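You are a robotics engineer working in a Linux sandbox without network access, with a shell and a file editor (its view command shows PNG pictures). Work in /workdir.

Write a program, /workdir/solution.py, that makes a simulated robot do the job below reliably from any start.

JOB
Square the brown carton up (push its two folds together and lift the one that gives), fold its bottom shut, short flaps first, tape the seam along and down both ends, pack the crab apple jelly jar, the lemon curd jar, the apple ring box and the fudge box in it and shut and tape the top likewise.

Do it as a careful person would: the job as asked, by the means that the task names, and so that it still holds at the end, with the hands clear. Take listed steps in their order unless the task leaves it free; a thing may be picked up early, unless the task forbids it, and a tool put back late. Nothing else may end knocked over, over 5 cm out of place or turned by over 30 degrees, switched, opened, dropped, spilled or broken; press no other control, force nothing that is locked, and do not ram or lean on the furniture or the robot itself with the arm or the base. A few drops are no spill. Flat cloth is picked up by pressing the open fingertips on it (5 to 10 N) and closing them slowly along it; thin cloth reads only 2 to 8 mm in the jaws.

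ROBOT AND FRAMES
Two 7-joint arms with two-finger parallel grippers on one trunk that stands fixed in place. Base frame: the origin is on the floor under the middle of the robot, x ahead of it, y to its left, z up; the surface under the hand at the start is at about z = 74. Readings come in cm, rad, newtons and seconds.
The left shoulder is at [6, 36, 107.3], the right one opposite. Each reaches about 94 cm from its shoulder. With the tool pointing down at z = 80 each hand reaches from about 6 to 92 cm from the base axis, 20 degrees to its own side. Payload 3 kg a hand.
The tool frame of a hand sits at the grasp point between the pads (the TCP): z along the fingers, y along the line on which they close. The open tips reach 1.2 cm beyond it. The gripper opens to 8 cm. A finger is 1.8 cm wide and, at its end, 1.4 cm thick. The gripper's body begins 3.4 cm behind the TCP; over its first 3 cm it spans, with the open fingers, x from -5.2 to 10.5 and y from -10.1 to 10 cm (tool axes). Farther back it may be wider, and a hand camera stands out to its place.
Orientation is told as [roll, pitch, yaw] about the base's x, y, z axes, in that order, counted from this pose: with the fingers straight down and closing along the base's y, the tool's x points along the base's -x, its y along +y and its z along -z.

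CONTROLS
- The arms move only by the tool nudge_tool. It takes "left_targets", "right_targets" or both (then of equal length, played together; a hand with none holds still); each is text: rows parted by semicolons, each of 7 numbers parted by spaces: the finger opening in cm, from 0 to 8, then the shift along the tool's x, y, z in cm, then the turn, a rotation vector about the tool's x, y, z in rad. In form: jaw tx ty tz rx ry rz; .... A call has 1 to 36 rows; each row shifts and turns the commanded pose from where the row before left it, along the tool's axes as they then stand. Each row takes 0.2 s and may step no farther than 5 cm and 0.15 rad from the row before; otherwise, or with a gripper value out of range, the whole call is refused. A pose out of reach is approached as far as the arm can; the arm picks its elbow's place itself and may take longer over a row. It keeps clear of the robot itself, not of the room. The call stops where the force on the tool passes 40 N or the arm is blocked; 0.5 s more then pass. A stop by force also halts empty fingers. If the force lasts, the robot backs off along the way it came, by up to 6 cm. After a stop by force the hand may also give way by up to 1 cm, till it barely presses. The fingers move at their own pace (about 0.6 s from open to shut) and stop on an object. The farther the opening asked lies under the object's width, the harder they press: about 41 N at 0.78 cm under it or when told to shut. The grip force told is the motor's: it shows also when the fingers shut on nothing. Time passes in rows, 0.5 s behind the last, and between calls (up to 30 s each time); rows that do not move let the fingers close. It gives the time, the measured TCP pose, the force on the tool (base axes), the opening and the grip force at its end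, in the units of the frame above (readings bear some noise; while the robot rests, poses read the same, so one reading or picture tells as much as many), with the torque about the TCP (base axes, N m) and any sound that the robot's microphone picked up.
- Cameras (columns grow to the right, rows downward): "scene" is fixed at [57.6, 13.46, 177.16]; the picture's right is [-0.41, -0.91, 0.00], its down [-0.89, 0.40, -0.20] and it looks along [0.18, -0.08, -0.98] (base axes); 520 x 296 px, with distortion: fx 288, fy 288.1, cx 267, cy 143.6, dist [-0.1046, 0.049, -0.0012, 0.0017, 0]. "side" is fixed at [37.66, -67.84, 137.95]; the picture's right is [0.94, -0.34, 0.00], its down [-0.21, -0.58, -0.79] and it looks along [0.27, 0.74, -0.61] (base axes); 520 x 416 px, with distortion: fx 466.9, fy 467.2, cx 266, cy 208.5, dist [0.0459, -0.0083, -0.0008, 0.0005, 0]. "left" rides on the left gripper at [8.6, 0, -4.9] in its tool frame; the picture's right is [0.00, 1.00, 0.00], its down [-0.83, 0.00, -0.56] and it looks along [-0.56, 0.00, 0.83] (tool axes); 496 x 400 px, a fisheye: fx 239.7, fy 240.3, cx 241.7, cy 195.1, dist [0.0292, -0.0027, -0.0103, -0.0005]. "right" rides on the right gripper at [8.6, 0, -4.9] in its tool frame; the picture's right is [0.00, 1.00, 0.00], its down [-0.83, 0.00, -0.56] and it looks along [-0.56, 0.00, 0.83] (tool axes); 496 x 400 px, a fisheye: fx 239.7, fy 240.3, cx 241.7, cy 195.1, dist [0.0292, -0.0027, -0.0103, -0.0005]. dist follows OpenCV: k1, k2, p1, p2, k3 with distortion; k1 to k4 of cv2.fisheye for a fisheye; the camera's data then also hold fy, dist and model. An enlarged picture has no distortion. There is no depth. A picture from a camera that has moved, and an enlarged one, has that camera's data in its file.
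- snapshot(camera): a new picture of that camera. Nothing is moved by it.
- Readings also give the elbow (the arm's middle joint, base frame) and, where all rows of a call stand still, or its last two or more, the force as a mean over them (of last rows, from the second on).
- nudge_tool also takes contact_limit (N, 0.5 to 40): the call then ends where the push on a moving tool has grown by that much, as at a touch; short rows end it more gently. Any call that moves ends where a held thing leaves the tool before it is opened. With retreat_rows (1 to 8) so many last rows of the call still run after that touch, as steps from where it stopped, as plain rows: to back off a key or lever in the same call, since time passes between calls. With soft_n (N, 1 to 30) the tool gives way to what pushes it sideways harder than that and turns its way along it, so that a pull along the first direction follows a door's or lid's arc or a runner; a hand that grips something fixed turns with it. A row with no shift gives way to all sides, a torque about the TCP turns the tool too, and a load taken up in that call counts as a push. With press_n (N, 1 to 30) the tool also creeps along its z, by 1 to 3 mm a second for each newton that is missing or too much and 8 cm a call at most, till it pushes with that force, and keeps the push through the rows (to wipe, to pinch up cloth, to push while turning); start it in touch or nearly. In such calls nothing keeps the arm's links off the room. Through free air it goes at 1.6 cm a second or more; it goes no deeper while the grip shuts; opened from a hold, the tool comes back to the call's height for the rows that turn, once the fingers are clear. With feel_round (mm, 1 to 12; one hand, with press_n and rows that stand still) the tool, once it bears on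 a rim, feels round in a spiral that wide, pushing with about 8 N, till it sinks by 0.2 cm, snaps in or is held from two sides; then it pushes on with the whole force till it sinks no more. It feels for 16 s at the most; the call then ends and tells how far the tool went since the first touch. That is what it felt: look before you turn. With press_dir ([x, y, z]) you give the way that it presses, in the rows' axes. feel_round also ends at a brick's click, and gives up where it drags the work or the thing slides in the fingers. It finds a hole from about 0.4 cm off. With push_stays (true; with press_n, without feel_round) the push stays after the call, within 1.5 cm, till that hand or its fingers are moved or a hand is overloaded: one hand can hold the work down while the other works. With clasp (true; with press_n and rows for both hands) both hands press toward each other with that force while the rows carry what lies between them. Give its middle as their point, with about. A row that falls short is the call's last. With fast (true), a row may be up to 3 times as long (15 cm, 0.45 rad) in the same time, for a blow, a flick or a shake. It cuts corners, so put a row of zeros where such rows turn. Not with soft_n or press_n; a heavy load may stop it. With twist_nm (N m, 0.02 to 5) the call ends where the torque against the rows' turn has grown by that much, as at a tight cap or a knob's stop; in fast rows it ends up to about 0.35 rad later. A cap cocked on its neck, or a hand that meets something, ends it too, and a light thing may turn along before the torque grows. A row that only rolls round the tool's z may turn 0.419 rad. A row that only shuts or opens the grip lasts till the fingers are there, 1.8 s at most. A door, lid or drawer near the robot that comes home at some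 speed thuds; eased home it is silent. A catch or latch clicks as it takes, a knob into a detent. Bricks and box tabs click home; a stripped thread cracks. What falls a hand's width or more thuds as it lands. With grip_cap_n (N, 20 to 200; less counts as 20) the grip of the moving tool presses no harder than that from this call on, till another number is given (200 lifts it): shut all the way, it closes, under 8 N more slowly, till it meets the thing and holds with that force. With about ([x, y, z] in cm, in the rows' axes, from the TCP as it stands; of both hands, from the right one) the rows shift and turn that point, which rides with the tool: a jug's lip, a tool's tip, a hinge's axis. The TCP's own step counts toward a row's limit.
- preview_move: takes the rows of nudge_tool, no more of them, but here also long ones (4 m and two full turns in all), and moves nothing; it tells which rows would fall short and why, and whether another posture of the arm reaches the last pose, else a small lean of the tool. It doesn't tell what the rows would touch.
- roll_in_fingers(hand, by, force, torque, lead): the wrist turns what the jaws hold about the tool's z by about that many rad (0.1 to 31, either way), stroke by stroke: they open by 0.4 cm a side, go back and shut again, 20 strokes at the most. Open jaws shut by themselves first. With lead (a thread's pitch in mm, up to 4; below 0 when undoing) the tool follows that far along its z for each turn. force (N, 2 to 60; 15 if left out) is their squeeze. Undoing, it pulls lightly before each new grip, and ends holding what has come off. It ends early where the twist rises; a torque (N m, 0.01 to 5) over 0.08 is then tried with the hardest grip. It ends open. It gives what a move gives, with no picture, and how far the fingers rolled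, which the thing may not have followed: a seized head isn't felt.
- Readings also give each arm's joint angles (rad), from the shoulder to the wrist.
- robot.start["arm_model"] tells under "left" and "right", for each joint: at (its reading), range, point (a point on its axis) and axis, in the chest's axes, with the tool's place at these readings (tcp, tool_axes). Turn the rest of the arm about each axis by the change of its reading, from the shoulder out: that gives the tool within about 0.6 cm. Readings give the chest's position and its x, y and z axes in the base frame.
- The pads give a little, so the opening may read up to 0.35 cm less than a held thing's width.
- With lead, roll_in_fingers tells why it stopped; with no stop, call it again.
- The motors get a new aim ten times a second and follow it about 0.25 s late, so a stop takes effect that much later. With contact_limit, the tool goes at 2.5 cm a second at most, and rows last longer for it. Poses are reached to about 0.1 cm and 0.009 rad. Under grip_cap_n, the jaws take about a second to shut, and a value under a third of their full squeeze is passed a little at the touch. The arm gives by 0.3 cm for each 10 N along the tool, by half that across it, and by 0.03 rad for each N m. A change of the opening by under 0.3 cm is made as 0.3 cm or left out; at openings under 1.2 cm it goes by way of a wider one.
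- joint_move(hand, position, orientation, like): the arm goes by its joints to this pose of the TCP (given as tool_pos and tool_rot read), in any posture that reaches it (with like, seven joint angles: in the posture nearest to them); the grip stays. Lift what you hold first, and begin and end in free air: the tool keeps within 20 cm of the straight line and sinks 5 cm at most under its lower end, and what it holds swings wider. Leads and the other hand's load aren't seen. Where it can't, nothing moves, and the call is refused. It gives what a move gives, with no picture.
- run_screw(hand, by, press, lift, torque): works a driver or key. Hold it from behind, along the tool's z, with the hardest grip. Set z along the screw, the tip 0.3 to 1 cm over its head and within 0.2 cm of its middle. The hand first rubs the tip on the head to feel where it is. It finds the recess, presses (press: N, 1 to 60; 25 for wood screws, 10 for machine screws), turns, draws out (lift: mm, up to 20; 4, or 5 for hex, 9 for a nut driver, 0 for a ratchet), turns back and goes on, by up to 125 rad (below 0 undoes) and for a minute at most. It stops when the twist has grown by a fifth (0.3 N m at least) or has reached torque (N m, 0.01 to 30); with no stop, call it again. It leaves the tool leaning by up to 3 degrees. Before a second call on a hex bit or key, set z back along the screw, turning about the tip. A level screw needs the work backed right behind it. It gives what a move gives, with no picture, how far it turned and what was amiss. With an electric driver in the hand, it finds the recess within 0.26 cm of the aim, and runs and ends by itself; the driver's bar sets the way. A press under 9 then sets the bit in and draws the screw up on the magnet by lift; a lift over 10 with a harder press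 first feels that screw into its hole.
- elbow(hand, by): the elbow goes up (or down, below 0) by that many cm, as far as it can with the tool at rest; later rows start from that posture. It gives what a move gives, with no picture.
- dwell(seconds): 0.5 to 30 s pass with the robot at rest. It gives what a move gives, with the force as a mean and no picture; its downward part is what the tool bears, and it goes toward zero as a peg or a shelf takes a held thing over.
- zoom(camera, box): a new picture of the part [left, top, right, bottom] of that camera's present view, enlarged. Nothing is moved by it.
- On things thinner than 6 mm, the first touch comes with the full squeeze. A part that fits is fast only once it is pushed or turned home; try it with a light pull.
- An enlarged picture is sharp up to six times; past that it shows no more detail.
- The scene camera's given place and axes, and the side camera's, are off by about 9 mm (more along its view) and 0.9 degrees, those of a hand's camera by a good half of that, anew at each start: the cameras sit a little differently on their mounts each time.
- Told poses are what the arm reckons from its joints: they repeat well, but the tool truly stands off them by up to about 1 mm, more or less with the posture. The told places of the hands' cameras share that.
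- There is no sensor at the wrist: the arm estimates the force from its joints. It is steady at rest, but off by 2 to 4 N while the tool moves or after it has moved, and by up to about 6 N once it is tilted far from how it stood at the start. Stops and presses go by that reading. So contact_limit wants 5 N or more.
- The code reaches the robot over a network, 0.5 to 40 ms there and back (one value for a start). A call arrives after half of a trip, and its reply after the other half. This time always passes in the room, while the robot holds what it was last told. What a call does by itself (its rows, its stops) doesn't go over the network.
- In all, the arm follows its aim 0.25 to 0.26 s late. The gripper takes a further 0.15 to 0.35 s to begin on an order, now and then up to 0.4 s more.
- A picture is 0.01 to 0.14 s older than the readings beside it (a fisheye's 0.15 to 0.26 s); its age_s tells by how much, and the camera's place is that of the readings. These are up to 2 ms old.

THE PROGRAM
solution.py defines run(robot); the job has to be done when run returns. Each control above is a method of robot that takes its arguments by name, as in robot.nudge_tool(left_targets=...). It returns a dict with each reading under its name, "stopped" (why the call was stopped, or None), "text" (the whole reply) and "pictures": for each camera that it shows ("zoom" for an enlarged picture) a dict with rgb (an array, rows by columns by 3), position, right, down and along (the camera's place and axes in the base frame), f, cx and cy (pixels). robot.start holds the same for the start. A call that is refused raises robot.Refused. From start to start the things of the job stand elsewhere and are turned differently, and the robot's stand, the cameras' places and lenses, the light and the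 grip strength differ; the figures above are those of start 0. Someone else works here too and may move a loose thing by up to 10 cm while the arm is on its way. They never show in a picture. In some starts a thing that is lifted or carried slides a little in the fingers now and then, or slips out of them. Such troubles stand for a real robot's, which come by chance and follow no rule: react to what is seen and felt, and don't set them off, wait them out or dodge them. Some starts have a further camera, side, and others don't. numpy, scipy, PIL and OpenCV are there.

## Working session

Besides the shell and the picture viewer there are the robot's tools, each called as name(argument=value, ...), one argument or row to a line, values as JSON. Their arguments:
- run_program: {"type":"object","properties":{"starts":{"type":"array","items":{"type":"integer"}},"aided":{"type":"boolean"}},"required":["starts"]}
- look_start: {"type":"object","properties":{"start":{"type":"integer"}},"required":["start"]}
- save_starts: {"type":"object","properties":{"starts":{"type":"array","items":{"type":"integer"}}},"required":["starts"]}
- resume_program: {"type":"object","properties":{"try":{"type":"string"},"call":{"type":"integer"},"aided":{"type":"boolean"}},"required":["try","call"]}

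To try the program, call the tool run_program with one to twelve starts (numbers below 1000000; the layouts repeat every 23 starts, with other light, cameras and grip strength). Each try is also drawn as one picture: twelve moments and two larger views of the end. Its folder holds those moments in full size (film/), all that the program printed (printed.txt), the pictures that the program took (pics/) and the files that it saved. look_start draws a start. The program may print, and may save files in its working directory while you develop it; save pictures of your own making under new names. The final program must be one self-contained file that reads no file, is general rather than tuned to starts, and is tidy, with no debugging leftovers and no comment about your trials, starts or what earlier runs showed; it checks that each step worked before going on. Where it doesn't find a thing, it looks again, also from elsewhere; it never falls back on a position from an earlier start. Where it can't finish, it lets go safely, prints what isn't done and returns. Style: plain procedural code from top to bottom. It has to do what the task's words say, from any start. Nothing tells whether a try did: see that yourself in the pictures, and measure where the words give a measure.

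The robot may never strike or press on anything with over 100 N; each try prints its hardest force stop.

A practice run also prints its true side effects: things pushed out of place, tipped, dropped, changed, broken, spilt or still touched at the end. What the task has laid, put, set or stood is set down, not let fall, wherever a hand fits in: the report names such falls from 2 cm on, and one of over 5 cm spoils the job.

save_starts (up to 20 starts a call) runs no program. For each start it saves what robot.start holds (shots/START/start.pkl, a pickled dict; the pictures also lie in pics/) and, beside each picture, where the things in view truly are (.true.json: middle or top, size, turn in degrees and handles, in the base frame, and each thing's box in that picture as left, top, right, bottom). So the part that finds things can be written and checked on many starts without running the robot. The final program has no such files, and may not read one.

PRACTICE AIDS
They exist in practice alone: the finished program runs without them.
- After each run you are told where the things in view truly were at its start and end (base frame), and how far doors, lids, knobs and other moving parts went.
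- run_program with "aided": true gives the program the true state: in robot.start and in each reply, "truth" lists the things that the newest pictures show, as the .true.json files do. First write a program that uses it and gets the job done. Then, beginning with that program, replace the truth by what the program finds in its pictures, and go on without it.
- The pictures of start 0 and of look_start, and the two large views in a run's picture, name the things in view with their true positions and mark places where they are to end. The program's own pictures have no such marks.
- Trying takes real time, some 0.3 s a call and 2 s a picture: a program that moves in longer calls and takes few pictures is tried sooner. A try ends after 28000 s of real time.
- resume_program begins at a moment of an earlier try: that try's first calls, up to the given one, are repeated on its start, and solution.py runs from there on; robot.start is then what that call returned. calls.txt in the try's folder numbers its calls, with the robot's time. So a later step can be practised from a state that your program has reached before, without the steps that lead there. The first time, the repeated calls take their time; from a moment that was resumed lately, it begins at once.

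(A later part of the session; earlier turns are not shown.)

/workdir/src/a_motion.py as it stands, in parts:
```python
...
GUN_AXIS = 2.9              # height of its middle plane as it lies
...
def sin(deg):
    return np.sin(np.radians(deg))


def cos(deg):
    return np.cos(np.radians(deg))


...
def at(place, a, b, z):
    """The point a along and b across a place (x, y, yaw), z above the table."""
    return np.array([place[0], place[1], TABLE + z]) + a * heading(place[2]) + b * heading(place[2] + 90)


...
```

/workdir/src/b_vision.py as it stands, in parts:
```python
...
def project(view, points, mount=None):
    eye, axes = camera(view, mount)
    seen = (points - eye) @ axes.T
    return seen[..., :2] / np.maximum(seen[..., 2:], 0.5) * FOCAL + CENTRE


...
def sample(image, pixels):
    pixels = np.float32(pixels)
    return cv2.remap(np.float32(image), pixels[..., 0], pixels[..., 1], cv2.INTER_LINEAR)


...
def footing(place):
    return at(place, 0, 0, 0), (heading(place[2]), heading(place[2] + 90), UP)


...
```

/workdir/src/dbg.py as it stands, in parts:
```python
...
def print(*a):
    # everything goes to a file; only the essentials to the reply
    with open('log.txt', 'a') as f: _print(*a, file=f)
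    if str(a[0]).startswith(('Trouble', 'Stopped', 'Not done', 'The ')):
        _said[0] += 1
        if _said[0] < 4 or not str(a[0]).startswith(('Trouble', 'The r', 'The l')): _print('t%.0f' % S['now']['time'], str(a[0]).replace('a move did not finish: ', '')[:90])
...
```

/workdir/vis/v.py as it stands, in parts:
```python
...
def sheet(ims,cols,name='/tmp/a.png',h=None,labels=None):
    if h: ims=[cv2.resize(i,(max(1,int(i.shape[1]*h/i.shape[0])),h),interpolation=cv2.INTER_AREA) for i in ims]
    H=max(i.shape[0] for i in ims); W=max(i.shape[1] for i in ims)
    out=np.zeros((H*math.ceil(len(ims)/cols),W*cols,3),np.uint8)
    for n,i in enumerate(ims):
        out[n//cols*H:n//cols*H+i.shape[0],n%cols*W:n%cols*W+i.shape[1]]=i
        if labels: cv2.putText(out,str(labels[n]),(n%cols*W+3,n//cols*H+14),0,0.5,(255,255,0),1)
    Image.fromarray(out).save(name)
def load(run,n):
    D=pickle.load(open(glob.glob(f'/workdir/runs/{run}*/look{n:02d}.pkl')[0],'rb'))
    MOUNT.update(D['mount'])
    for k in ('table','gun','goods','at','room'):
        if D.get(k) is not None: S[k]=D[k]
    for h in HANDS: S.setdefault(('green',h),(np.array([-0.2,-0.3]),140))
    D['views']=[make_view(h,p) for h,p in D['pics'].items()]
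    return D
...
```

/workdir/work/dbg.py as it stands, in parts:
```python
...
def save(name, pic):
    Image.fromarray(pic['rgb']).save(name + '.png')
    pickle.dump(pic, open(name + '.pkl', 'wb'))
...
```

run_program(
  starts=[129,130,131,132,133,134],
  aided=true,
)

```text
start 129: the program ran to its end; ended at 1048 s after 449 calls; force stops 0; side effects: none; picture: runs/072_start129/film.png
truly, at the start (base frame, cm): brown carton middle [68.2, 9.7, 74.2], turned -92.0 degrees; crab apple jelly jar middle [61.6, 25.5, 77.1], turned -126.0 degrees; brown carton inside top [64.0, 9.8, 81.8], turned -92.0 degrees; lemon curd jar middle [62.1, -27.3, 77.1], turned 160.0 degrees; apple ring box middle [74.7, 27.7, 77.0], turned 25.0 degrees; fudge box middle [73.3, -29.7, 76.0], turned 82.0 degrees; brown carton right bottom flap middle [59.3, -8.0, 74.4], turned to -0.0 degrees (shut 90.0, open 0.0); brown carton back bottom flap middle [59.0, -5.0, 75.1], turned to 0.0 degrees (shut 90.0, open 0.0); brown carton right wall middle [67.5, -8.3, 74.4], turned to 2.0 degrees (shut 90.0, open 0.0); brown carton back wall middle [67.6, -5.3, 75.1], turned to 178.0 degrees (shut 90.0, open 0.0); brown carton left bottom flap middle [60.1, 13.0, 74.8], turned to 0.0 degrees (shut 90.0, open 0.0); brown carton right top flap middle [75.8, -8.6, 74.4], turned to -0.0 degrees (shut 90.0, open 0.0); brown carton back top flap middle [76.3, -5.6, 75.1], turned to 0.0 degrees (shut 90.0, open 0.0); brown carton front bottom flap middle [59.6, 10.0, 74.2], turned to 0.0 degrees (shut 90.0, open 0.0); brown carton left wall middle [68.3, 12.7, 74.8], turned to 2.0 degrees (shut 90.0, open 0.0); brown carton left top flap middle [76.5, 12.4, 74.8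], turned to 0.0 degrees (shut 90.0, open 0.0)
truly, at the end (base frame, cm): brown carton middle [74.0, -5.9, 79.0], turned -139.0 degrees; crab apple jelly jar middle [67.6, -7.0, 77.8], turned -162.0 degrees; brown carton inside top [69.0, -0.2, 74.8], turned -139.0 degrees; lemon curd jar middle [69.2, 5.8, 77.8], turned -84.0 degrees; apple ring box middle [74.1, 0.7, 77.7], turned -49.0 degrees; fudge box middle [62.7, -1.3, 76.7], turned 131.0 degrees; brown carton right top flap middle [63.5, -4.8, 83.4], turned to 89.7 degrees (shut 90.0, open 0.0); brown carton right wall middle [60.7, -7.4, 79.0], turned to 87.5 degrees (shut 90.0, open 0.0); brown carton back top flap middle [65.9, 2.3, 83.8], turned to 89.9 degrees (shut 90.0, open 0.0); brown carton back wall middle [63.4, 5.2, 79.0], turned to 92.5 degrees (shut 90.0, open 0.0); brown carton front top flap middle [71.5, -3.0, 83.8], turned to 90.0 degrees (shut 90.0, open 0.0); red tape gun middle [75.9, 42.2, 76.9], turned -11.0 degrees; brown carton left top flap middle [74.0, 4.1, 83.4], turned to 89.7 degrees (shut 90.0, open 0.0); brown carton right bottom flap middle [63.5, -4.8, 74.5], turned to 89.7 degrees (shut 90.0, open 0.0); brown carton left wall middle [76.7, 6.7, 79.0], turned to 87.5 degrees (shut 90.0, open 0.0); brown carton back bottom flap middle [65.9, 2.3, 74.2], turned to 90.0 degrees (shut 90.0, open 0.0)
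truly, parts that move: brown carton right bottom flap turns from 90 (shut) to 0 (open) degrees: -0 at the start, -0 to 118.9 on the way, 89.7 at the end; brown carton back bottom flap turns from 90 (shut) to 0 (open) degrees: 0 at the start, -1.5 to 90.3 on the way, 90 at the end; brown carton right wall turns from 90 (shut) to 0 (open) degrees: 2 at the start, 2 to 135 on the way, 87.5 at the end; brown carton back wall turns from 90 (shut) to 0 (open) degrees: 178 at the start, 45 to 178 on the way, 92.5 at the end; brown carton left bottom flap turns from 90 (shut) to 0 (open) degrees: 0 at the start, 0 to 114.5 on the way, 89.7 at the end; brown carton right top flap turns from 90 (shut) to 0 (open) degrees: -0 at the start, -125 to 102 on the way, 89.7 at the end; brown carton back top flap turns from 90 (shut) to 0 (open) degrees: 0 at the start, -126.6 to 90.3 on the way, 89.9 at the end; brown carton front bottom flap turns from 90 (shut) to 0 (open) degrees: 0 at the start, -0.6 to 90.3 on the way, 90 at the end
t31 Trouble: the crab apple jelly jar is not between the fingers
t1048 The carton is packed and taped.

start 130: the program ran to its end; ended at 995 s after 416 calls; force stops 0; side effects: none; picture: runs/072_start130/film.png
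truly, at the start (base frame, cm): crab apple jelly jar middle [67.2, 23.6, 77.1], turned 135.0 degrees; brown carton inside top [63.2, 5.1, 81.8], turned -89.0 degrees; lemon curd jar middle [65.3, -22.9, 77.1], turned 74.0 degrees; apple ring box middle [80.9, 26.3, 77.0], turned 2.0 degrees; fudge box middle [68.0, -36.1, 76.0], turned -109.0 degrees; brown carton left bottom flap middle [59.1, 8.0, 74.8], turned to 0.0 degrees (shut 90.0, open 0.0); brown carton right bottom flap middle [59.5, -13.0, 74.4], turned to -0.0 degrees (shut 90.0, open 0.0); brown carton left wall middle [67.4, 8.2, 74.8], turned to 2.0 degrees (shut 90.0, open 0.0); brown carton back bottom flap middle [59.1, -10.0, 75.1], turned to 0.0 degrees (shut 90.0, open 0.0); brown carton back wall middle [67.7, -9.8, 75.1], turned to 178.0 degrees (shut 90.0, open 0.0); brown carton front bottom flap middle [58.8, 5.0, 74.2], turned to 0.0 degrees (shut 90.0, open 0.0); red tape gun middle [71.1, 41.5, 76.9], turned -9.0 degrees; brown carton back top flap middle [76.3, -9.7, 75.1], turned to 0.0 degrees (shut 90.0, open 0.0); brown carton left top flap middle [75.6, 8.3, 74.8], turned to 0.0 degrees (shut 90.0, open 0.0); brown carton front top flap middle [76.0, 5.3, 74.2], turned to 0.0 degrees (shut 90.0, open 0.0)
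truly, at the end (base frame, cm): brown carton middle [72.9, -6.9, 79.0], turned -139.0 degrees; crab apple jelly jar middle [66.5, -7.5, 77.8], turned 119.0 degrees; brown carton inside top [67.9, -1.1, 74.8], turned -139.0 degrees; lemon curd jar middle [68.6, 4.9, 77.8], turned -174.0 degrees; apple ring box middle [73.3, -0.2, 77.7], turned -49.0 degrees; fudge box middle [62.1, -2.4, 76.7], turned -49.0 degrees; brown carton right top flap middle [62.4, -5.7, 83.4], turned to 89.7 degrees (shut 90.0, open 0.0); brown carton right wall middle [59.6, -8.3, 79.0], turned to 87.5 degrees (shut 90.0, open 0.0); red tape gun middle [71.3, 41.0, 76.9], turned -7.0 degrees; brown carton front top flap middle [70.4, -4.0, 83.8], turned to 90.0 degrees (shut 90.0, open 0.0); brown carton back top flap middle [64.9, 1.4, 83.8], turned to 89.9 degrees (shut 90.0, open 0.0); brown carton back wall middle [62.4, 4.3, 79.0], turned to 92.5 degrees (shut 90.0, open 0.0); brown carton left top flap middle [73.0, 3.1, 83.4], turned to 89.7 degrees (shut 90.0, open 0.0); brown carton left wall middle [75.7, 5.7, 79.0], turned to 87.5 degrees (shut 90.0, open 0.0); brown carton front bottom flap middle [70.4, -4.0, 74.2], turned to 90.0 degrees (shut 90.0, open 0.0); brown carton back bottom flap middle [64.9, 1.4, 74.2], turned to 90.0 degrees (shut 90.0, open 0.0)
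truly, parts that move: brown carton left bottom flap turns from 90 (shut) to 0 (open) degrees: 0 at the start, 0 to 114.1 on the way, 89.7 at the end; brown carton right bottom flap turns from 90 (shut) to 0 (open) degrees: -0 at the start, -0 to 118.3 on the way, 89.7 at the end; brown carton left wall turns from 90 (shut) to 0 (open) degrees: 2 at the start, 2 to 135 on the way, 87.5 at the end; brown carton back bottom flap turns from 90 (shut) to 0 (open) degrees: 0 at the start, -1.5 to 90.3 on the way, 90 at the end; brown carton back wall turns from 90 (shut) to 0 (open) degrees: 178 at the start, 45 to 178 on the way, 92.5 at the end; brown carton front bottom flap turns from 90 (shut) to 0 (open) degrees: 0 at the start, -1.7 to 90.3 on the way, 90 at the end; brown carton back top flap turns from 90 (shut) to 0 (open) degrees: 0 at the start, -126.1 to 90.3 on the way, 89.9 at the end; brown carton left top flap turns from 90 (shut) to 0 (open) degrees: 0 at the start, -123.9 to 105 on the way, 89.7 at the end
t996 The carton is packed and taped.

start 131: the program ran to its end; ended at 999 s after 418 calls; force stops 0; side effects: none; picture: runs/072_start131/film.png
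truly, at the start (base frame, cm): brown carton middle [72.8, 17.3, 74.2], turned -109.0 degrees; crab apple jelly jar middle [57.6, 35.2, 77.1], turned -92.0 degrees; brown carton inside top [68.8, 18.7, 81.8], turned -109.0 degrees; lemon curd jar middle [61.9, -27.1, 77.1], turned 164.0 degrees; apple ring box middle [81.4, 39.5, 77.0], turned 0.0 degrees; fudge box middle [65.3, -13.3, 76.0], turned 13.0 degrees; brown carton left bottom flap middle [66.0, 22.9, 74.8], turned to 0.0 degrees (shut 90.0, open 0.0); brown carton front bottom flap middle [64.6, 20.1, 74.2], turned to 0.0 degrees (shut 90.0, open 0.0); brown carton left wall middle [73.8, 20.2, 74.8], turned to 2.0 degrees (shut 90.0, open 0.0); brown carton back bottom flap middle [59.7, 6.0, 75.1], turned to 0.0 degrees (shut 90.0, open 0.0); brown carton back wall middle [67.9, 3.2, 75.1], turned to 178.0 degrees (shut 90.0, open 0.0); brown carton back top flap middle [76.0, 0.3, 75.1], turned to 0.0 degrees (shut 90.0, open 0.0); red tape gun middle [80.0, 52.3, 76.9], turned 9.0 degrees; brown carton left top flap middle [81.6, 17.5, 74.8], turned to 0.0 degrees (shut 90.0, open 0.0); brown carton front top flap middle [80.9, 14.5, 74.2], turned to 0.0 degrees (shut 90.0, open 0.0)
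truly, at the end (base frame, cm): brown carton middle [72.8, -7.6, 79.0], turned -144.0 degrees; crab apple jelly jar middle [66.0, -7.7, 77.8], turned -123.0 degrees; brown carton inside top [68.3, -1.4, 74.8], turned -144.0 degrees; lemon curd jar middle [69.7, 4.2, 77.8], turned -85.0 degrees; apple ring box middle [73.1, -1.2, 77.7], turned -55.0 degrees; fudge box middle [62.3, -2.3, 76.7], turned 125.0 degrees; brown carton right top flap middle [62.4, -5.5, 83.4], turned to 89.7 degrees (shut 90.0, open 0.0); brown carton right wall middle [59.4, -7.8, 79.0], turned to 87.5 degrees (shut 90.0, open 0.0); brown carton front top flap middle [70.6, -4.5, 83.8], turned to 90.0 degrees (shut 90.0, open 0.0); brown carton back top flap middle [65.6, 1.4, 83.8], turned to 89.9 degrees (shut 90.0, open 0.0); brown carton back wall middle [63.3, 4.5, 79.0], turned to 92.5 degrees (shut 90.0, open 0.0); brown carton left top flap middle [73.7, 2.3, 83.4], turned to 89.7 degrees (shut 90.0, open 0.0); brown carton left wall middle [76.7, 4.7, 79.0], turned to 87.5 degrees (shut 90.0, open 0.0); brown carton front bottom flap middle [70.6, -4.5, 74.2], turned to 90.0 degrees (shut 90.0, open 0.0); brown carton back bottom flap middle [65.6, 1.4, 74.2], turned to 90.0 degrees (shut 90.0, open 0.0)
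truly, parts that move: brown carton left bottom flap turns from 90 (shut) to 0 (open) degrees: 0 at the start, 0 to 113.1 on the way, 89.7 at the end; brown carton front bottom flap turns from 90 (shut) to 0 (open) degrees: 0 at the start, -1.8 to 90.3 on the way, 90 at the end; brown carton left wall turns from 90 (shut) to 0 (open) degrees: 2 at the start, 2 to 135 on the way, 87.5 at the end; brown carton back bottom flap turns from 90 (shut) to 0 (open) degrees: 0 at the start, -1.5 to 90.3 on the way, 90 at the end; brown carton back wall turns from 90 (shut) to 0 (open) degrees: 178 at the start, 45 to 178 on the way, 92.5 at the end; brown carton back top flap turns from 90 (shut) to 0 (open) degrees: 0 at the start, -124.8 to 90.3 on the way, 89.9 at the end; brown carton left top flap turns from 90 (shut) to 0 (open) degrees: 0 at the start, -122.7 to 103.1 on the way, 89.7 at the end; brown carton front top flap turns from 90 (shut) to 0 (open) degrees: 0 at the start, -124.8 to 90.3 on the way, 90 at the end
t999 The carton is packed and taped.

start 132: the program ran to its end; ended at 1028 s after 441 calls; force stops 0; side effects: none; picture: runs/072_start132/film.png
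truly, at the start (base frame, cm): brown carton middle [73.6, -3.1, 74.2], turned -78.0 degrees; crab apple jelly jar middle [84.1, 19.4, 77.1], turned 17.0 degrees; brown carton inside top [69.5, -4.0, 81.8], turned -78.0 degrees; lemon curd jar middle [74.6, -34.7, 77.1], turned -68.0 degrees; apple ring box middle [74.2, 24.0, 77.0], turned 2.0 degrees; fudge box middle [91.4, -31.1, 76.0], turned -41.0 degrees; brown carton back bottom flap middle [68.4, -19.6, 75.1], turned to 0.0 degrees (shut 90.0, open 0.0); brown carton right bottom flap middle [69.4, -22.5, 74.4], turned to -0.0 degrees (shut 90.0, open 0.0); brown carton back wall middle [76.8, -17.8, 75.1], turned to 178.0 degrees (shut 90.0, open 0.0); brown carton front bottom flap middle [65.2, -5.0, 74.2], turned to 0.0 degrees (shut 90.0, open 0.0); brown carton right wall middle [77.5, -20.7, 74.4], turned to 2.0 degrees (shut 90.0, open 0.0); brown carton left bottom flap middle [64.9, -2.0, 74.8], turned to 0.0 degrees (shut 90.0, open 0.0); brown carton left wall middle [73.0, -0.2, 74.8], turned to 2.0 degrees (shut 90.0, open 0.0); brown carton back top flap middle [85.3, -15.9, 75.1], turned to 0.0 degrees (shut 90.0, open 0.0); red tape gun middle [80.0, 37.3, 76.9], turned -3.0 degrees; brown carton front top flap middle [82.0, -1.3, 74.2], turned to 0.0 degrees (shut 90.0, open 0.0)
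truly, at the end (base frame, cm): brown carton middle [74.1, -6.0, 79.0], turned -139.0 degrees; crab apple jelly jar middle [67.5, -7.0, 77.8], turned 4.0 degrees; brown carton inside top [69.1, -0.2, 74.8], turned -139.0 degrees; lemon curd jar middle [69.7, 5.7, 77.8], turned 53.0 degrees; apple ring box middle [74.3, 0.5, 77.7], turned -49.0 degrees; fudge box middle [63.1, -1.6, 76.7], turned 131.0 degrees; brown carton right top flap middle [63.6, -4.8, 83.4], turned to 89.8 degrees (shut 90.0, open 0.0); brown carton right wall middle [60.8, -7.5, 79.0], turned to 87.5 degrees (shut 90.0, open 0.0); brown carton back top flap middle [66.1, 2.3, 83.8], turned to 90.1 degrees (shut 90.0, open 0.0); brown carton back wall middle [63.6, 5.1, 79.0], turned to 92.5 degrees (shut 90.0, open 0.0); brown carton front top flap middle [71.6, -3.1, 83.8], turned to 90.1 degrees (shut 90.0, open 0.0); brown carton left top flap middle [74.1, 4.0, 83.4], turned to 89.8 degrees (shut 90.0, open 0.0); red tape gun middle [80.0, 37.1, 76.9], turned 0.0 degrees; brown carton right bottom flap middle [63.6, -4.8, 74.5], turned to 89.7 degrees (shut 90.0, open 0.0); brown carton left wall middle [76.9, 6.6, 79.0], turned to 87.5 degrees (shut 90.0, open 0.0); brown carton back bottom flap middle [66.1, 2.3, 74.2], turned to 90.0 degrees (shut 90.0, open 0.0)
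truly, parts that move: brown carton back bottom flap turns from 90 (shut) to 0 (open) degrees: 0 at the start, -1.5 to 90.3 on the way, 90 at the end; brown carton right bottom flap turns from 90 (shut) to 0 (open) degrees: -0 at the start, -0 to 117 on the way, 89.7 at the end; brown carton back wall turns from 90 (shut) to 0 (open) degrees: 178 at the start, 45 to 178 on the way, 92.5 at the end; brown carton front bottom flap turns from 90 (shut) to 0 (open) degrees: 0 at the start, -1.8 to 90.3 on the way, 90 at the end; brown carton right wall turns from 90 (shut) to 0 (open) degrees: 2 at the start, 2 to 135 on the way, 87.5 at the end; brown carton left bottom flap turns from 90 (shut) to 0 (open) degrees: 0 at the start, 0 to 113.7 on the way, 89.7 at the end; brown carton left wall turns from 90 (shut) to 0 (open) degrees: 2 at the start, 2 to 135 on the way, 87.5 at the end; brown carton back top flap turns from 90 (shut) to 0 (open) degrees: 0 at the start, -127.2 to 90.3 on the way, 90.1 at the end
t1028 The carton is packed and taped.

start 133: the program ran to its end; ended at 1047 s after 451 calls; force stops 0; side effects: none; picture: runs/072_start133/film.png
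truly, at the start (base frame, cm): brown carton middle [73.7, 0.3, 74.2], turned -86.0 degrees; crab apple jelly jar middle [63.0, 21.3, 77.1], turned -60.0 degrees; brown carton inside top [69.5, 0.0, 81.8], turned -86.0 degrees; lemon curd jar middle [59.1, -30.0, 77.1], turned 22.0 degrees; apple ring box middle [74.6, 18.6, 77.0], turned 43.0 degrees; fudge box middle [71.5, -30.1, 76.0], turned 120.0 degrees; brown carton right bottom flap middle [66.6, -18.2, 74.4], turned to -0.0 degrees (shut 90.0, open 0.0); brown carton back bottom flap middle [66.1, -15.2, 75.1], turned to 0.0 degrees (shut 90.0, open 0.0); brown carton right wall middle [74.9, -17.7, 74.4], turned to 2.0 degrees (shut 90.0, open 0.0); brown carton back wall middle [74.7, -14.6, 75.1], turned to 178.0 degrees (shut 90.0, open 0.0); red tape gun middle [77.8, 38.0, 76.9], turned -15.0 degrees; brown carton left bottom flap middle [65.3, 2.8, 74.8], turned to 0.0 degrees (shut 90.0, open 0.0); brown carton front bottom flap middle [65.1, -0.2, 74.2], turned to 0.0 degrees (shut 90.0, open 0.0); brown carton left wall middle [73.5, 3.3, 74.8], turned to 2.0 degrees (shut 90.0, open 0.0); brown carton right top flap middle [83.1, -17.1, 74.4], turned to -0.0 degrees (shut 90.0, open 0.0); brown carton back top flap middle [83.3, -14.1, 75.1], turned to 0.0 degrees (shut 90.0, open 0.0)
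truly, at the end (base frame, cm): brown carton middle [73.6, -6.6, 79.0], turned -141.0 degrees; crab apple jelly jar middle [66.9, -7.4, 77.8], turned -75.0 degrees; brown carton inside top [68.8, -0.7, 74.8], turned -141.0 degrees; lemon curd jar middle [70.0, 5.2, 77.8], turned 140.0 degrees; apple ring box middle [74.0, -0.1, 77.7], turned -51.0 degrees; fudge box middle [62.8, -1.7, 76.7], turned -52.0 degrees; brown carton right top flap middle [63.1, -5.1, 83.4], turned to 89.7 degrees (shut 90.0, open 0.0); brown carton right wall middle [60.2, -7.6, 79.0], turned to 87.5 degrees (shut 90.0, open 0.0); brown carton back top flap middle [65.9, 1.9, 83.8], turned to 89.9 degrees (shut 90.0, open 0.0); brown carton front top flap middle [71.2, -3.7, 83.8], turned to 90.0 degrees (shut 90.0, open 0.0); brown carton back wall middle [63.5, 4.9, 79.0], turned to 92.5 degrees (shut 90.0, open 0.0); red tape gun middle [77.8, 37.9, 76.9], turned -13.0 degrees; brown carton left top flap middle [74.0, 3.3, 83.4], turned to 89.7 degrees (shut 90.0, open 0.0); brown carton right bottom flap middle [63.1, -5.1, 74.5], turned to 89.7 degrees (shut 90.0, open 0.0); brown carton left wall middle [76.8, 5.9, 79.0], turned to 87.5 degrees (shut 90.0, open 0.0); brown carton back bottom flap middle [65.9, 1.9, 74.2], turned to 90.0 degrees (shut 90.0, open 0.0)
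truly, parts that move: brown carton right bottom flap turns from 90 (shut) to 0 (open) degrees: -0 at the start, -0 to 116.5 on the way, 89.7 at the end; brown carton back bottom flap turns from 90 (shut) to 0 (open) degrees: 0 at the start, -3.3 to 90.3 on the way, 90 at the end; brown carton right wall turns from 90 (shut) to 0 (open) degrees: 2 at the start, 2 to 135 on the way, 87.5 at the end; brown carton back wall turns from 90 (shut) to 0 (open) degrees: 178 at the start, 45 to 178 on the way, 92.5 at the end; brown carton left bottom flap turns from 90 (shut) to 0 (open) degrees: 0 at the start, 0 to 113.7 on the way, 89.7 at the end; brown carton front bottom flap turns from 90 (shut) to 0 (open) degrees: 0 at the start, -0.6 to 90.3 on the way, 90 at the end; brown carton left wall turns from 90 (shut) to 0 (open) degrees: 2 at the start, 2 to 135 on the way, 87.5 at the end; brown carton right top flap turns from 90 (shut) to 0 (open) degrees: -0 at the start, -124.6 to 103 on the way, 89.7 at the end
t32 Trouble: the lemon curd jar is not between the fingers
t1047 The carton is packed and taped.

start 134: the program ran to its end; ended at 992 s after 419 calls; force stops 0; side effects: none; picture: runs/072_start134/film.png
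truly, at the start (base frame, cm): brown carton middle [73.0, 7.5, 74.2], turned -90.0 degrees; crab apple jelly jar middle [56.5, 19.7, 77.1], turned 68.0 degrees; brown carton inside top [68.8, 7.5, 81.8], turned -90.0 degrees; lemon curd jar middle [60.6, -26.9, 77.1], turned -67.0 degrees; apple ring box middle [79.4, 26.6, 77.0], turned -119.0 degrees; fudge box middle [72.1, -30.3, 76.0], turned -144.0 degrees; red tape gun middle [72.9, 38.8, 76.9], turned 0.0 degrees; brown carton right bottom flap middle [64.8, -10.5, 74.4], turned to -0.0 degrees (shut 90.0, open 0.0); brown carton left bottom flap middle [64.8, 10.5, 74.8], turned to 0.0 degrees (shut 90.0, open 0.0); brown carton back bottom flap middle [64.4, -7.5, 75.1], turned to 0.0 degrees (shut 90.0, open 0.0); brown carton left wall middle [73.0, 10.5, 74.8], turned to 2.0 degrees (shut 90.0, open 0.0); brown carton front bottom flap middle [64.4, 7.5, 74.2], turned to 0.0 degrees (shut 90.0, open 0.0); brown carton back wall middle [73.0, -7.5, 75.1], turned to 178.0 degrees (shut 90.0, open 0.0); brown carton left top flap middle [81.2, 10.5, 74.8], turned to 0.0 degrees (shut 90.0, open 0.0); brown carton back top flap middle [81.6, -7.5, 75.1], turned to 0.0 degrees (shut 90.0, open 0.0); brown carton front top flap middle [81.6, 7.5, 74.2], turned to 0.0 degrees (shut 90.0, open 0.0)
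truly, at the end (base frame, cm): brown carton middle [73.7, -6.3, 79.0], turned -140.0 degrees; crab apple jelly jar middle [67.1, -7.1, 77.8], turned 58.0 degrees; brown carton inside top [68.8, -0.4, 74.8], turned -140.0 degrees; lemon curd jar middle [69.5, 5.6, 77.8], turned 48.0 degrees; apple ring box middle [73.9, 0.2, 77.7], turned 130.0 degrees; fudge box middle [62.9, -1.7, 76.7], turned -51.0 degrees; brown carton right top flap middle [63.2, -4.9, 83.4], turned to 89.7 degrees (shut 90.0, open 0.0); brown carton right wall middle [60.4, -7.5, 79.0], turned to 87.5 degrees (shut 90.0, open 0.0); red tape gun middle [73.0, 38.4, 76.9], turned 1.0 degrees; brown carton back top flap middle [65.9, 2.1, 83.8], turned to 89.9 degrees (shut 90.0, open 0.0); brown carton back wall middle [63.4, 5.1, 79.0], turned to 92.5 degrees (shut 90.0, open 0.0); brown carton front top flap middle [71.3, -3.4, 83.8], turned to 90.0 degrees (shut 90.0, open 0.0); brown carton left top flap middle [73.9, 3.7, 83.4], turned to 89.7 degrees (shut 90.0, open 0.0); brown carton left wall middle [76.8, 6.3, 79.0], turned to 87.5 degrees (shut 90.0, open 0.0); brown carton back bottom flap middle [65.9, 2.1, 74.2], turned to 90.0 degrees (shut 90.0, open 0.0); brown carton front bottom flap middle [71.3, -3.4, 74.2], turned to 90.0 degrees (shut 90.0, open 0.0)
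truly, parts that move: brown carton right bottom flap turns from 90 (shut) to 0 (open) degrees: -0 at the start, -0 to 115.6 on the way, 89.7 at the end; brown carton left bottom flap turns from 90 (shut) to 0 (open) degrees: 0 at the start, 0 to 114.4 on the way, 89.7 at the end; brown carton back bottom flap turns from 90 (shut) to 0 (open) degrees: 0 at the start, -1.5 to 90.3 on the way, 90 at the end; brown carton left wall turns from 90 (shut) to 0 (open) degrees: 2 at the start, 2 to 135 on the way, 87.5 at the end; brown carton front bottom flap turns from 90 (shut) to 0 (open) degrees: 0 at the start, -2.2 to 90.3 on the way, 90 at the end; brown carton back wall turns from 90 (shut) to 0 (open) degrees: 178 at the start, 45 to 178 on the way, 92.5 at the end; brown carton left top flap turns from 90 (shut) to 0 (open) degrees: 0 at the start, -124.5 to 102.4 on the way, 89.7 at the end; brown carton back top flap turns from 90 (shut) to 0 (open) degrees: 0 at the start, -127.3 to 90.3 on the way, 89.9 at the end
t992 The carton is packed and taped.
```

```bash
cd /workdir; cp -r src src_v3; for s in 129 130 131 132 133 134; do echo == $s; grep -h "^put\|^packed\|^tape\|stopped" runs/072_start$s/log.txt | sed -e 's/ l F.*g[0-9.]* \(.*\)$/ \1/' -e 's/ r F.*g[0-9.]*//' | cut -c1-100 | tail -11 | tr '\n' '|' | sed -e 's/crab apple jelly jar/crab/g; s/lemon curd jar/lemon/g; s/apple ring box/apple/g; s/fudge box/fudge/g; s/\(0\.[0-9][0-9]\)[0-9]*/\1/g'; echo; done
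```

```text
== 129
put apple None [-0.11 -0.04  0.11] t128 |tape 0.74 [0.22 0.89]|put crab None [ 0.06 -0.03  0.1 ] t651 |packed crab 0.40|put lemon None [ 0.01 -0.01  0.17] t689 |packed lemon 0.51|put apple None [0.01 0.09 0.18] t729 |packed apple 0.87|put fudge None [-0.03  0.05  1.61] t767 |packed fudge 0.97|tape 0.75 [0.2  0.67]|
== 130
tape 0.73 [0.23 0.9 ]|  stopped t599 stopped in row 5 (left hand): the force on the tool changed by as much as was asked; |put crab stopped in row 5 (left hand): the force on the tool changed by as much as w|packed crab 0.48|put lemon None [-0.01  0.05  0.3 ] t638 |packed lemon 0.55|put apple None [0.15 0.   0.13] t676 |packed apple 0.86|put fudge None [-0.   -0.03  1.44] t715 |packed fudge 0.98|tape 0.73 [0.18 0.69]|
== 131
put apple None [-0.05  0.11  0.14] t79 |tape 0.75 [0.2  0.91]|put crab None [-0.14 -0.    0.07] t602 |packed crab 0.38|put lemon None [ 0.23 -0.    0.14] t640 |packed lemon 0.53|put apple None [-0.25 -0.08  0.22] t681 |packed apple 0.87|put fudge None [-0.05  0.04  1.43] t719 |packed fudge 0.98|tape 0.74 [0.19 0.62]|
== 132
put fudge None [-0.03 -0.05  0.18] t98 |tape 0.74 [0.21 0.82]|put crab None [0.   0.02 0.24] t618 |packed crab 0.45|put lemon None [ 0.08 -0.04  0.11] t656 |packed lemon 0.48|put apple None [0.14 0.16 0.18] t695 |packed apple 0.85|put fudge None [ 0.06 -0.04  1.41] t733 |packed fudge 0.96|tape 0.73 [0.17 0.77]|
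== 133
put apple None [ 0.09 -0.01  0.25] t129 |tape 0.73 [0.21 0.85]|put crab None [-0.07 -0.05  0.22] t650 |packed crab 0.45|put lemon None [0.35 0.03 0.3 ] t688 |packed lemon 0.57|put apple None [ 0.12 -0.02  0.33] t729 |packed apple 0.84|put fudge None [ 0.11 -0.03  1.46] t766 |packed fudge 0.97|tape 0.75 [0.22 0.67]|
== 134
put fudge None [ 0.01 -0.06  0.15] t78 |tape 0.73 [0.21 0.91]|put crab None [0.07 0.04 0.27] t598 |packed crab 0.38|put lemon None [ 0.16 -0.02  0.06] t637 |packed lemon 0.52|put apple None [0.04 0.02 0.12] t676 |packed apple 0.86|put fudge None [ 0.11 -0.03  1.52] t713 |packed fudge 1.0025278190394287|tape 0.72 [0.24 0.68]|
```

View /workdir/runs/072_start131/film.png

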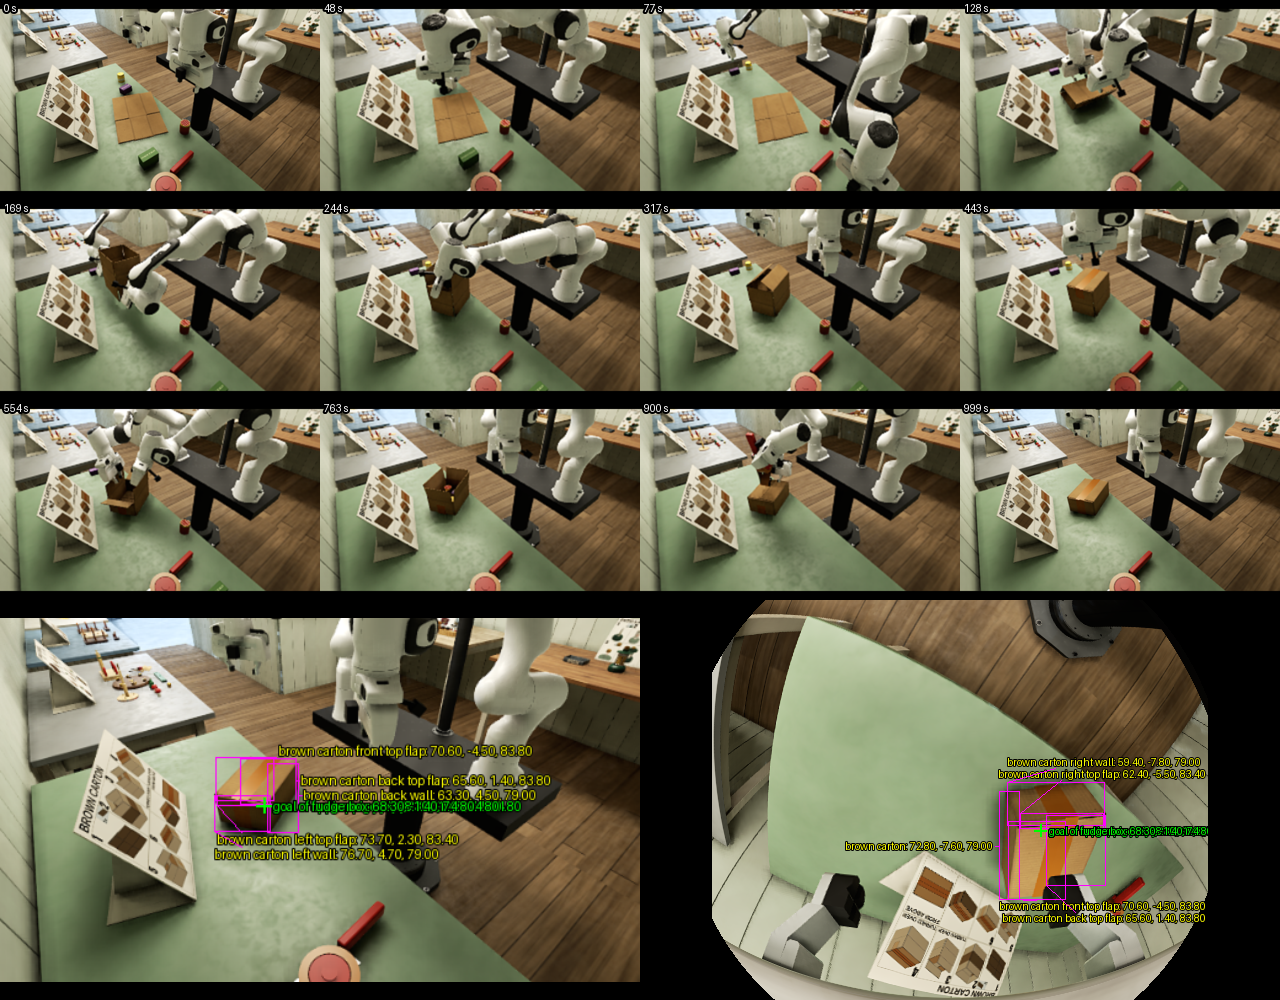

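```bash
cd /workdir; for d in runs/06[5-9]_* runs/07*_*; do [ -f $d/log.txt ] || continue; n=$(grep -c "stopped t.*held thing" $d/log.txt); if [ $n -gt 0 ]; then echo -n "$(basename $d): "; grep "stopped t.*held thing" $d/log.txt | while read l; do t=$(echo $l | awk '{print $2}'); row=$(echo $l | grep -o "row [0-9]*"); grep "^$t " $d/joints.txt | head -1 | awk -v r="$row" '{printf "%s %s %s; ", $1,$2,r}'; done; echo; fi; done; ls -d runs/06[5-9]_* runs/07*_* | wc -l
```

```text
066_start105: 
066_start107: 
067_start113: t1029 take_gun<tape<seal row 6; t1265 put_back<seal row 3; 
067_start115: t1158 travel<tape<seal row 22; 
067_start119: t954 travel<put_back<seal row 23; 
067_start120: t640 pick<carry<pack row 2; t959 take_gun<tape<seal row 12; t1173 take_gun<tape<seal row 7; 
069_start123: t359 travel<tape<seal row 4; 
069_start124: t919 travel<tape<seal row 10; 
069_start125: t52 travel<carry<park row 4; t92 travel<carry<park row 3; 
069_start126: t645 travel<carry<pack row 4; 
070_start118: t157 pick<carry<park row 3; 
070_start125: t72 pick<carry<park row 5; 
42grep: runs/066_start105/joints.txt: No such file or directory
grep: runs/066_start107/joints.txt: No such file or directory
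```

```bash
cd /workdir; cat vis/t22.py; for s in 115 119; do echo == $s; tail -14 runs/067_start$s/log.txt | cut -c1-170; ls runs/067_start$s | grep look | tail -2; done
```

```text
from v import *
ims=[]
for run,n,k in [a.split(':') for a in sys.argv[1:]]:
    D=load(run,int(n)); v=D['views'][int(k)]
    g=D['truth'].get('red tape gun'); print(run,n,g and {k:g[k] for k in g if k not in('box','name')})
    ims.append(np.uint8(255*(np.clip(v['rgb'],0,255)/255.)**0.8))
sheet(ims,2,h=280)
== 115
near wall F [-5, -2, -2] d [-0.37, -0.2, -0.0] M [-9, 113, 14] g2.21   rip
corner F [3, -2, 2] d [0.15, 0.11, -0.09] M [7, -94, 39] g2.21   snap, rip, rip, rip rip, rip, rip, rip rip, rip, rip, rip
far 0.0 F [9, -4, 1] d [0.49, 0.23, -0.24] M [28, -157, 45] g2.21   rip, rip, snap, rip
cut F [5, -3, -2] d [0.22, 0.16, -0.32] M [5, -102, 41] g2.22   snap
Trouble: the tape tore on the way
look 38 t1130 upright [68.5, -0.7, 39.4, 2.1, 89.0, 88.9, 90.2, 90.0] err [0.0, -0.1, -0.3, 0.2, -0.9, -1.2, 0.3, -0.2] [0.64, 0.65] 
look 39 t1144 gun [64.0, 41.9, 2.9] err [0.1, -0.1, 0.9]  
  stopped t1158 stopped in row 22 (left hand): the held thing left the tool; the commanded pose is now the measured one
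Trouble: a move did not finish: stopped in row 22 (left hand): the held thing left the tool; the commanded pose is now the measured one
look 40 t1173 upright [68.5, -0.9, 39.2, 2.1, 89.5, 89.6, 90.3, 90.0] err [0.1, -0.1, -0.1, -0.4, -0.4, -0.7, 0.3, -0.2] [0.59, 0.59]  thud
Trouble: the tape gun is not to be found
look 51 t1249 upright [68.5, -0.9, 39.2, 2.1, 88.9, 89.1, 90.5, 90.0] err [0.0, -0.0, -0.1, -0.5, -1.0, -1.2, 0.5, -0.2] [0.59, 0.59] 
Stopped: the tape does not run along the seam and down both ends.
Not done: tape its top.
look50.pkl
look51.pkl
== 119
left long t843 l F[4, -2, 12] d[-0.61, 0.78, 0.85] g4.05 r F[-1, 0, 0] d[0.08, 0.05, 0.16] g7.99 
right long t866 l F[2, 0, 6] d[-0.7, 0.87, 0.66] g4.05 r F[-3, 0, 6] d[-0.1, 0.34, 0.36] g3.94 
look 35 t872 upright [67.2, -1.3, 40.1, 2.1, 90.4, 32.6, 89.6, 38.8] err [-0.1, -0.1, -0.4, 0.5, 2.2, -0.4, 1.5, 0.8] [0.58, 0.64] 
look 36 t889 gun [63.7, 36.9, 0.9] err [-0.0, 0.1, 0.9]  
holder t908 l F[0, 1, -6] d[0.01, -0.05, -0.08] g2.21 r F[1, 0, 10] d[0.16, -0.04, 0.28] g4.42 
touch -0.45 [18.47653746 -3.35       -0.35      ] t923 l F[-1, 3, 3] d[0.1, 0.08, 0.35] g2.21 r F[3, 0, 5] d[0.16, -0.05, 0.07] g4.45  rip
tack t926 l F[-4, 3, 1] d[0.03, -0.12, 0.26] g2.21 r F[2, 1, 5] d[0.11, -0.03, 0.04] g4.49  rip, rip
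let go t930 l F[-1, 5, -8] d[0.08, 0.03, 0.06] g2.21 r F[-1, 0, 2] d[0.02, 0.02, 0.0] g4.49  snap
steady t938 l F[1, 4, -8] d[0.06, 0.03, 0.09] g2.21 r F[-3, -1, 13] d[0.0, 0.0, 0.0] g7.96 
  stopped t940 stopped in row 8 (right hand): the arm was blocked (hand on something outside); the commanded pose is now the measured one
Trouble: a move did not finish: stopped in row 8 (right hand): the arm was blocked (hand on something outside); the commanded pose is now the measured one
  stopped t954 stopped in row 23 (left hand): the held thing left the tool; the commanded pose is now the measured one
Stopped: a move did not finish: stopped in row 23 (left hand): the held thing left the tool; the commanded pose is now the measured one.
Not done: tape its top.
look35.pkl
look36.pkl
```

```bash
cd /workdir/vis; python3 t22.py 067_start115:41:0 067_start115:42:0 067_start115:43:0 067_start115:40:0 2>&1 | cut -c1-400; ls ../runs/067_start119/film; python3 - <<'E'
from PIL import Image
import glob
a=Image.open('/tmp/a.png'); 
out=Image.new('RGB',(1280,560+400))
out.paste(a,(0,0))
for i,s in enumerate((115,119)):
    f=sorted(glob.glob('/workdir/runs/067_start%d/film/*.png'%s))[-1]; print(f)
    out.paste(Image.open(f).resize((640,400)),(i*640,560))
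out.save('/tmp/b.png')
E
```

```text
067_start115 41 {'centre': [70.9, 17.4, 82.7], 'size': [30.7, 12.5, 5.8], 'yaw': 88.0, 'tilt': 90, 'foot_top_z': [67.1, 98.3], 'handles': [[70.7, 12.5, 90.8]]}
067_start115 42 {'centre': [70.9, 17.4, 82.7], 'size': [30.7, 12.5, 5.8], 'yaw': 88.0, 'tilt': 90, 'foot_top_z': [67.1, 98.3], 'handles': [[70.7, 12.5, 90.8]]}
067_start115 43 {'centre': [70.9, 17.4, 82.7], 'size': [30.7, 12.5, 5.8], 'yaw': 88.0, 'tilt': 90, 'foot_top_z': [67.1, 98.3], 'handles': [[70.7, 12.5, 90.8]]}
067_start115 40 {'centre': [70.9, 17.4, 82.7], 'size': [30.7, 12.5, 5.8], 'yaw': 88.0, 'tilt': 90, 'foot_top_z': [67.1, 98.3], 'handles': [[70.7, 12.5, 90.8]]}
00_0s.png
01_49s.png
02_76s.png
03_116s.png
04_155s.png
05_226s.png
06_296s.png
07_422s.png
08_527s.png
09_735s.png
10_866s.png
11_966s.png
/workdir/runs/067_start115/film/11_1257s.png
/workdir/runs/067_start119/film/11_966s.png
```

View /tmp/b.png

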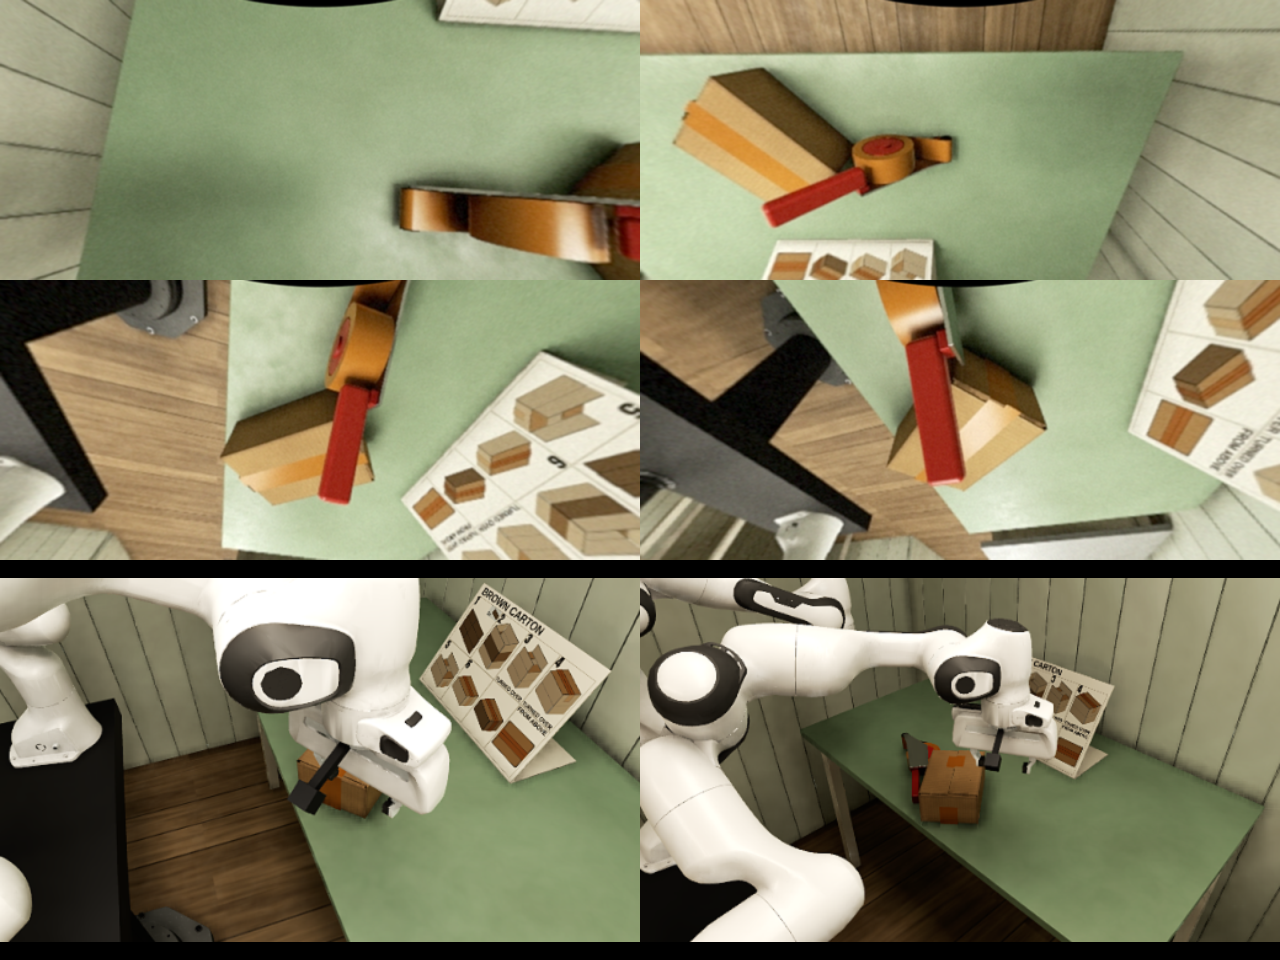

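```bash
cd /workdir; f() { grep -B$3 -A0 "^$2 " runs/$1/joints.txt | sed -e 's/\[[-0-9., ]*\] p/p/g' | cut -c1-150 | tail -$(( $3 + 2 )); echo; }; f 067_start119 t954 5; f 067_start115 t1158 2; f 067_start113 t1029 1; f 067_start113 t1265 2; f 067_start120 t959 1; f 069_start123 t359 1; f 069_start124 t919 1
```

```text
t940 lay_strip<tape<seal l p[66.7, -0.6, 111.1] F[0, 4, -6] g2.21/32 r p[70.0, -7.7, 85.4] F[-1, -1, 2] g7.99/0
t942 back_off<seal l p[66.7, -0.5, 113.9] F[0, 5, -11] g2.21/32 r p[70.0, -7.7, 85.4] F[0, 0, 1] g7.99/0
t942 back_off<seal l p[66.7, -0.5, 113.9] F[0, 6, -11] g2.21/33 r p[70.0, -7.7, 85.4] F[0, 0, 0] g7.99/0
t945 back_off<seal l p[66.7, -0.6, 114.1] F[0, 3, -6] g2.21/32 r p[71.1, -8.9, 101.3] F[0, 0, 1] g7.99/0
t949 travel<rest<seal l p[66.7, -0.6, 114.1] F[-1, 2, -4] g2.21/32 r p[56.1, -30.0, 106.0] F[0, 0, 0] g7.99/0
t954 travel<put_back<seal l p[68.7, 37.0, 112.7] F[0, 0, -3] g0.00/22 r p[56.1, -30.0, 106.0] F[0, 0, 1] g7.99/0

t1150 take_gun<tape<seal l p[68.9, 42.1, 77.3] F[1, 1, 1] g2.21/43 r p[55.9, -30.0, 105.9] F[-1, 0, -1] g7.97/0
t1153 take_gun<tape<seal l p[68.9, 42.1, 93.1] F[0, 2, -5] g2.21/43 r p[55.9, -30.0, 105.9] F[-1, 0, 0] g7.97/0
t1158 travel<tape<seal l p[71.0, 22.7, 110.8] F[1, 0, 2] g0.00/32 r p[55.9, -30.0, 105.9] F[-1, 0, 0] g7.97/0

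t1027 take_gun<tape<seal l p[67.7, 41.2, 77.3] F[0, -1, 1] g2.21/26 r p[56.0, -30.1, 106.0] F[0, -1, 0] g7.98/0
t1029 take_gun<tape<seal l p[67.8, 41.1, 83.6] F[0, 1, -1] g0.00/20 r p[56.0, -30.1, 106.0] F[0, -1, -1] g7.98/0

t1256 travel<rest<seal l p[86.3, 15.6, 118.5] F[1, 2, -6] g2.30/26 r p[55.9, -30.0, 105.8] F[1, 0, 0] g7.98/0
t1264 travel<put_back<seal l p[68.2, 41.0, 85.3] F[1, 1, -3] g2.21/26 r p[55.9, -30.0, 105.8] F[0, 0, -1] g7.98/0
t1265 put_back<seal l p[68.2, 41.1, 82.0] F[1, 1, 0] g0.00/19 r p[55.9, -30.0, 105.8] F[0, 0, 0] g7.98/0

t956 take_gun<tape<seal l p[76.2, 29.1, 77.3] F[2, 0, 0] g2.18/22 r p[56.0, -30.0, 106.0] F[-1, -1, 0] g3.98/0
t959 take_gun<tape<seal l p[76.2, 29.1, 92.4] F[0, 0, 0] g0.00/12 r p[55.9, -30.0, 106.0] F[-1, -1, -1] g3.98/0

t357 tape<seal l p[71.1, 39.8, 80.1] F[2, -2, -6] g2.19/36 r p[61.2, -5.8, 92.8] F[-3, -1, 13] g4.42/0
t359 travel<tape<seal l p[71.0, 39.8, 91.9] F[1, -1, -1] g0.00/28 r p[61.2, -5.8, 93.1] F[-1, 0, 8] g4.47/0

t916 tape<seal l p[71.5, 40.8, 80.3] F[0, 0, -3] g2.20/36 r p[61.6, -6.0, 85.6] F[1, 0, 9] g4.45/0
t919 travel<tape<seal l p[71.7, 33.2, 98.2] F[1, 0, 0] g0.00/28 r p[61.6, -6.0, 85.8] F[0, 0, 6] g4.48/0
```

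```bash
cd /workdir/vis; grep -h " gun " ../runs/072_start130/log.txt | cut -c1-80; cat > t28.py <<'E'
from v import *
ims=[]
def top(view,origin,axes,h,k=22):
    U,V=np.meshgrid(np.arange(-8,27,1/k),np.arange(10,-7,-1/k))
    P=origin+U[...,None]*axes[0]+V[...,None]*axes[1]+h*axes[2]
    im=np.uint8(255*(np.clip(sample(view['rgb'],project(view,P)),0,255)/255)**0.6).copy()
    for u in range(-5,27,5):
        for v in range(-5,10,5): cv2.drawMarker(im,(int((u+8)*k),int((10-v)*k)),(0,255,255),0,7)
    return im
for run,n in (('072_start130',1),('072_start130',2),('072_start130',3)):
    D=load(run,n)
    D2=load(run,3); g=D2['truth'].get('red tape gun') or load(run,1)['truth']['red tape gun']
    q=[*g['handles'][0][:2],g['yaw']]
    if n<3: ims.append(top(D['views'][0],at(q,0,0,GUN_AXIS),np.array(footing(q)[1]),-2.6))
D=load('067_start115',42); v=D['views'][0]
u=np.array([cos(88)*cos(48),sin(88)*cos(48),-sin(48)]); vv=np.array([-cos(88)*sin(48),-sin(88)*sin(48),-cos(48)])
A=np.array([u,vv,np.cross(u,vv)])
ims.append(top(v,np.array([70.7,12.5,90.8]),A,-2.6))
D=load('067_start115',43); ims.append(top(D['views'][0],np.array([70.7,12.5,90.8]),A,-2.6))
sheet(ims,2)
E
python3 t28.py
```

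```text
look 3 t11 gun [61.7, 41.5, -8.5] err [0.1, 0.3, 0.5]  
look 14 t321 gun [61.5, 41.0, -8.0] err [-0.1, -0.2, 1.0]  
look 15 t424 gun [61.7, 40.6, -6.6] err [0.1, -0.2, 1.4]  
look 36 t869 gun [61.6, 40.6, -6.9] err [0.0, -0.2, 1.1]  
look 37 t980 gun [61.8, 40.2, -5.6] err [-0.0, -0.2, 1.4]  
```

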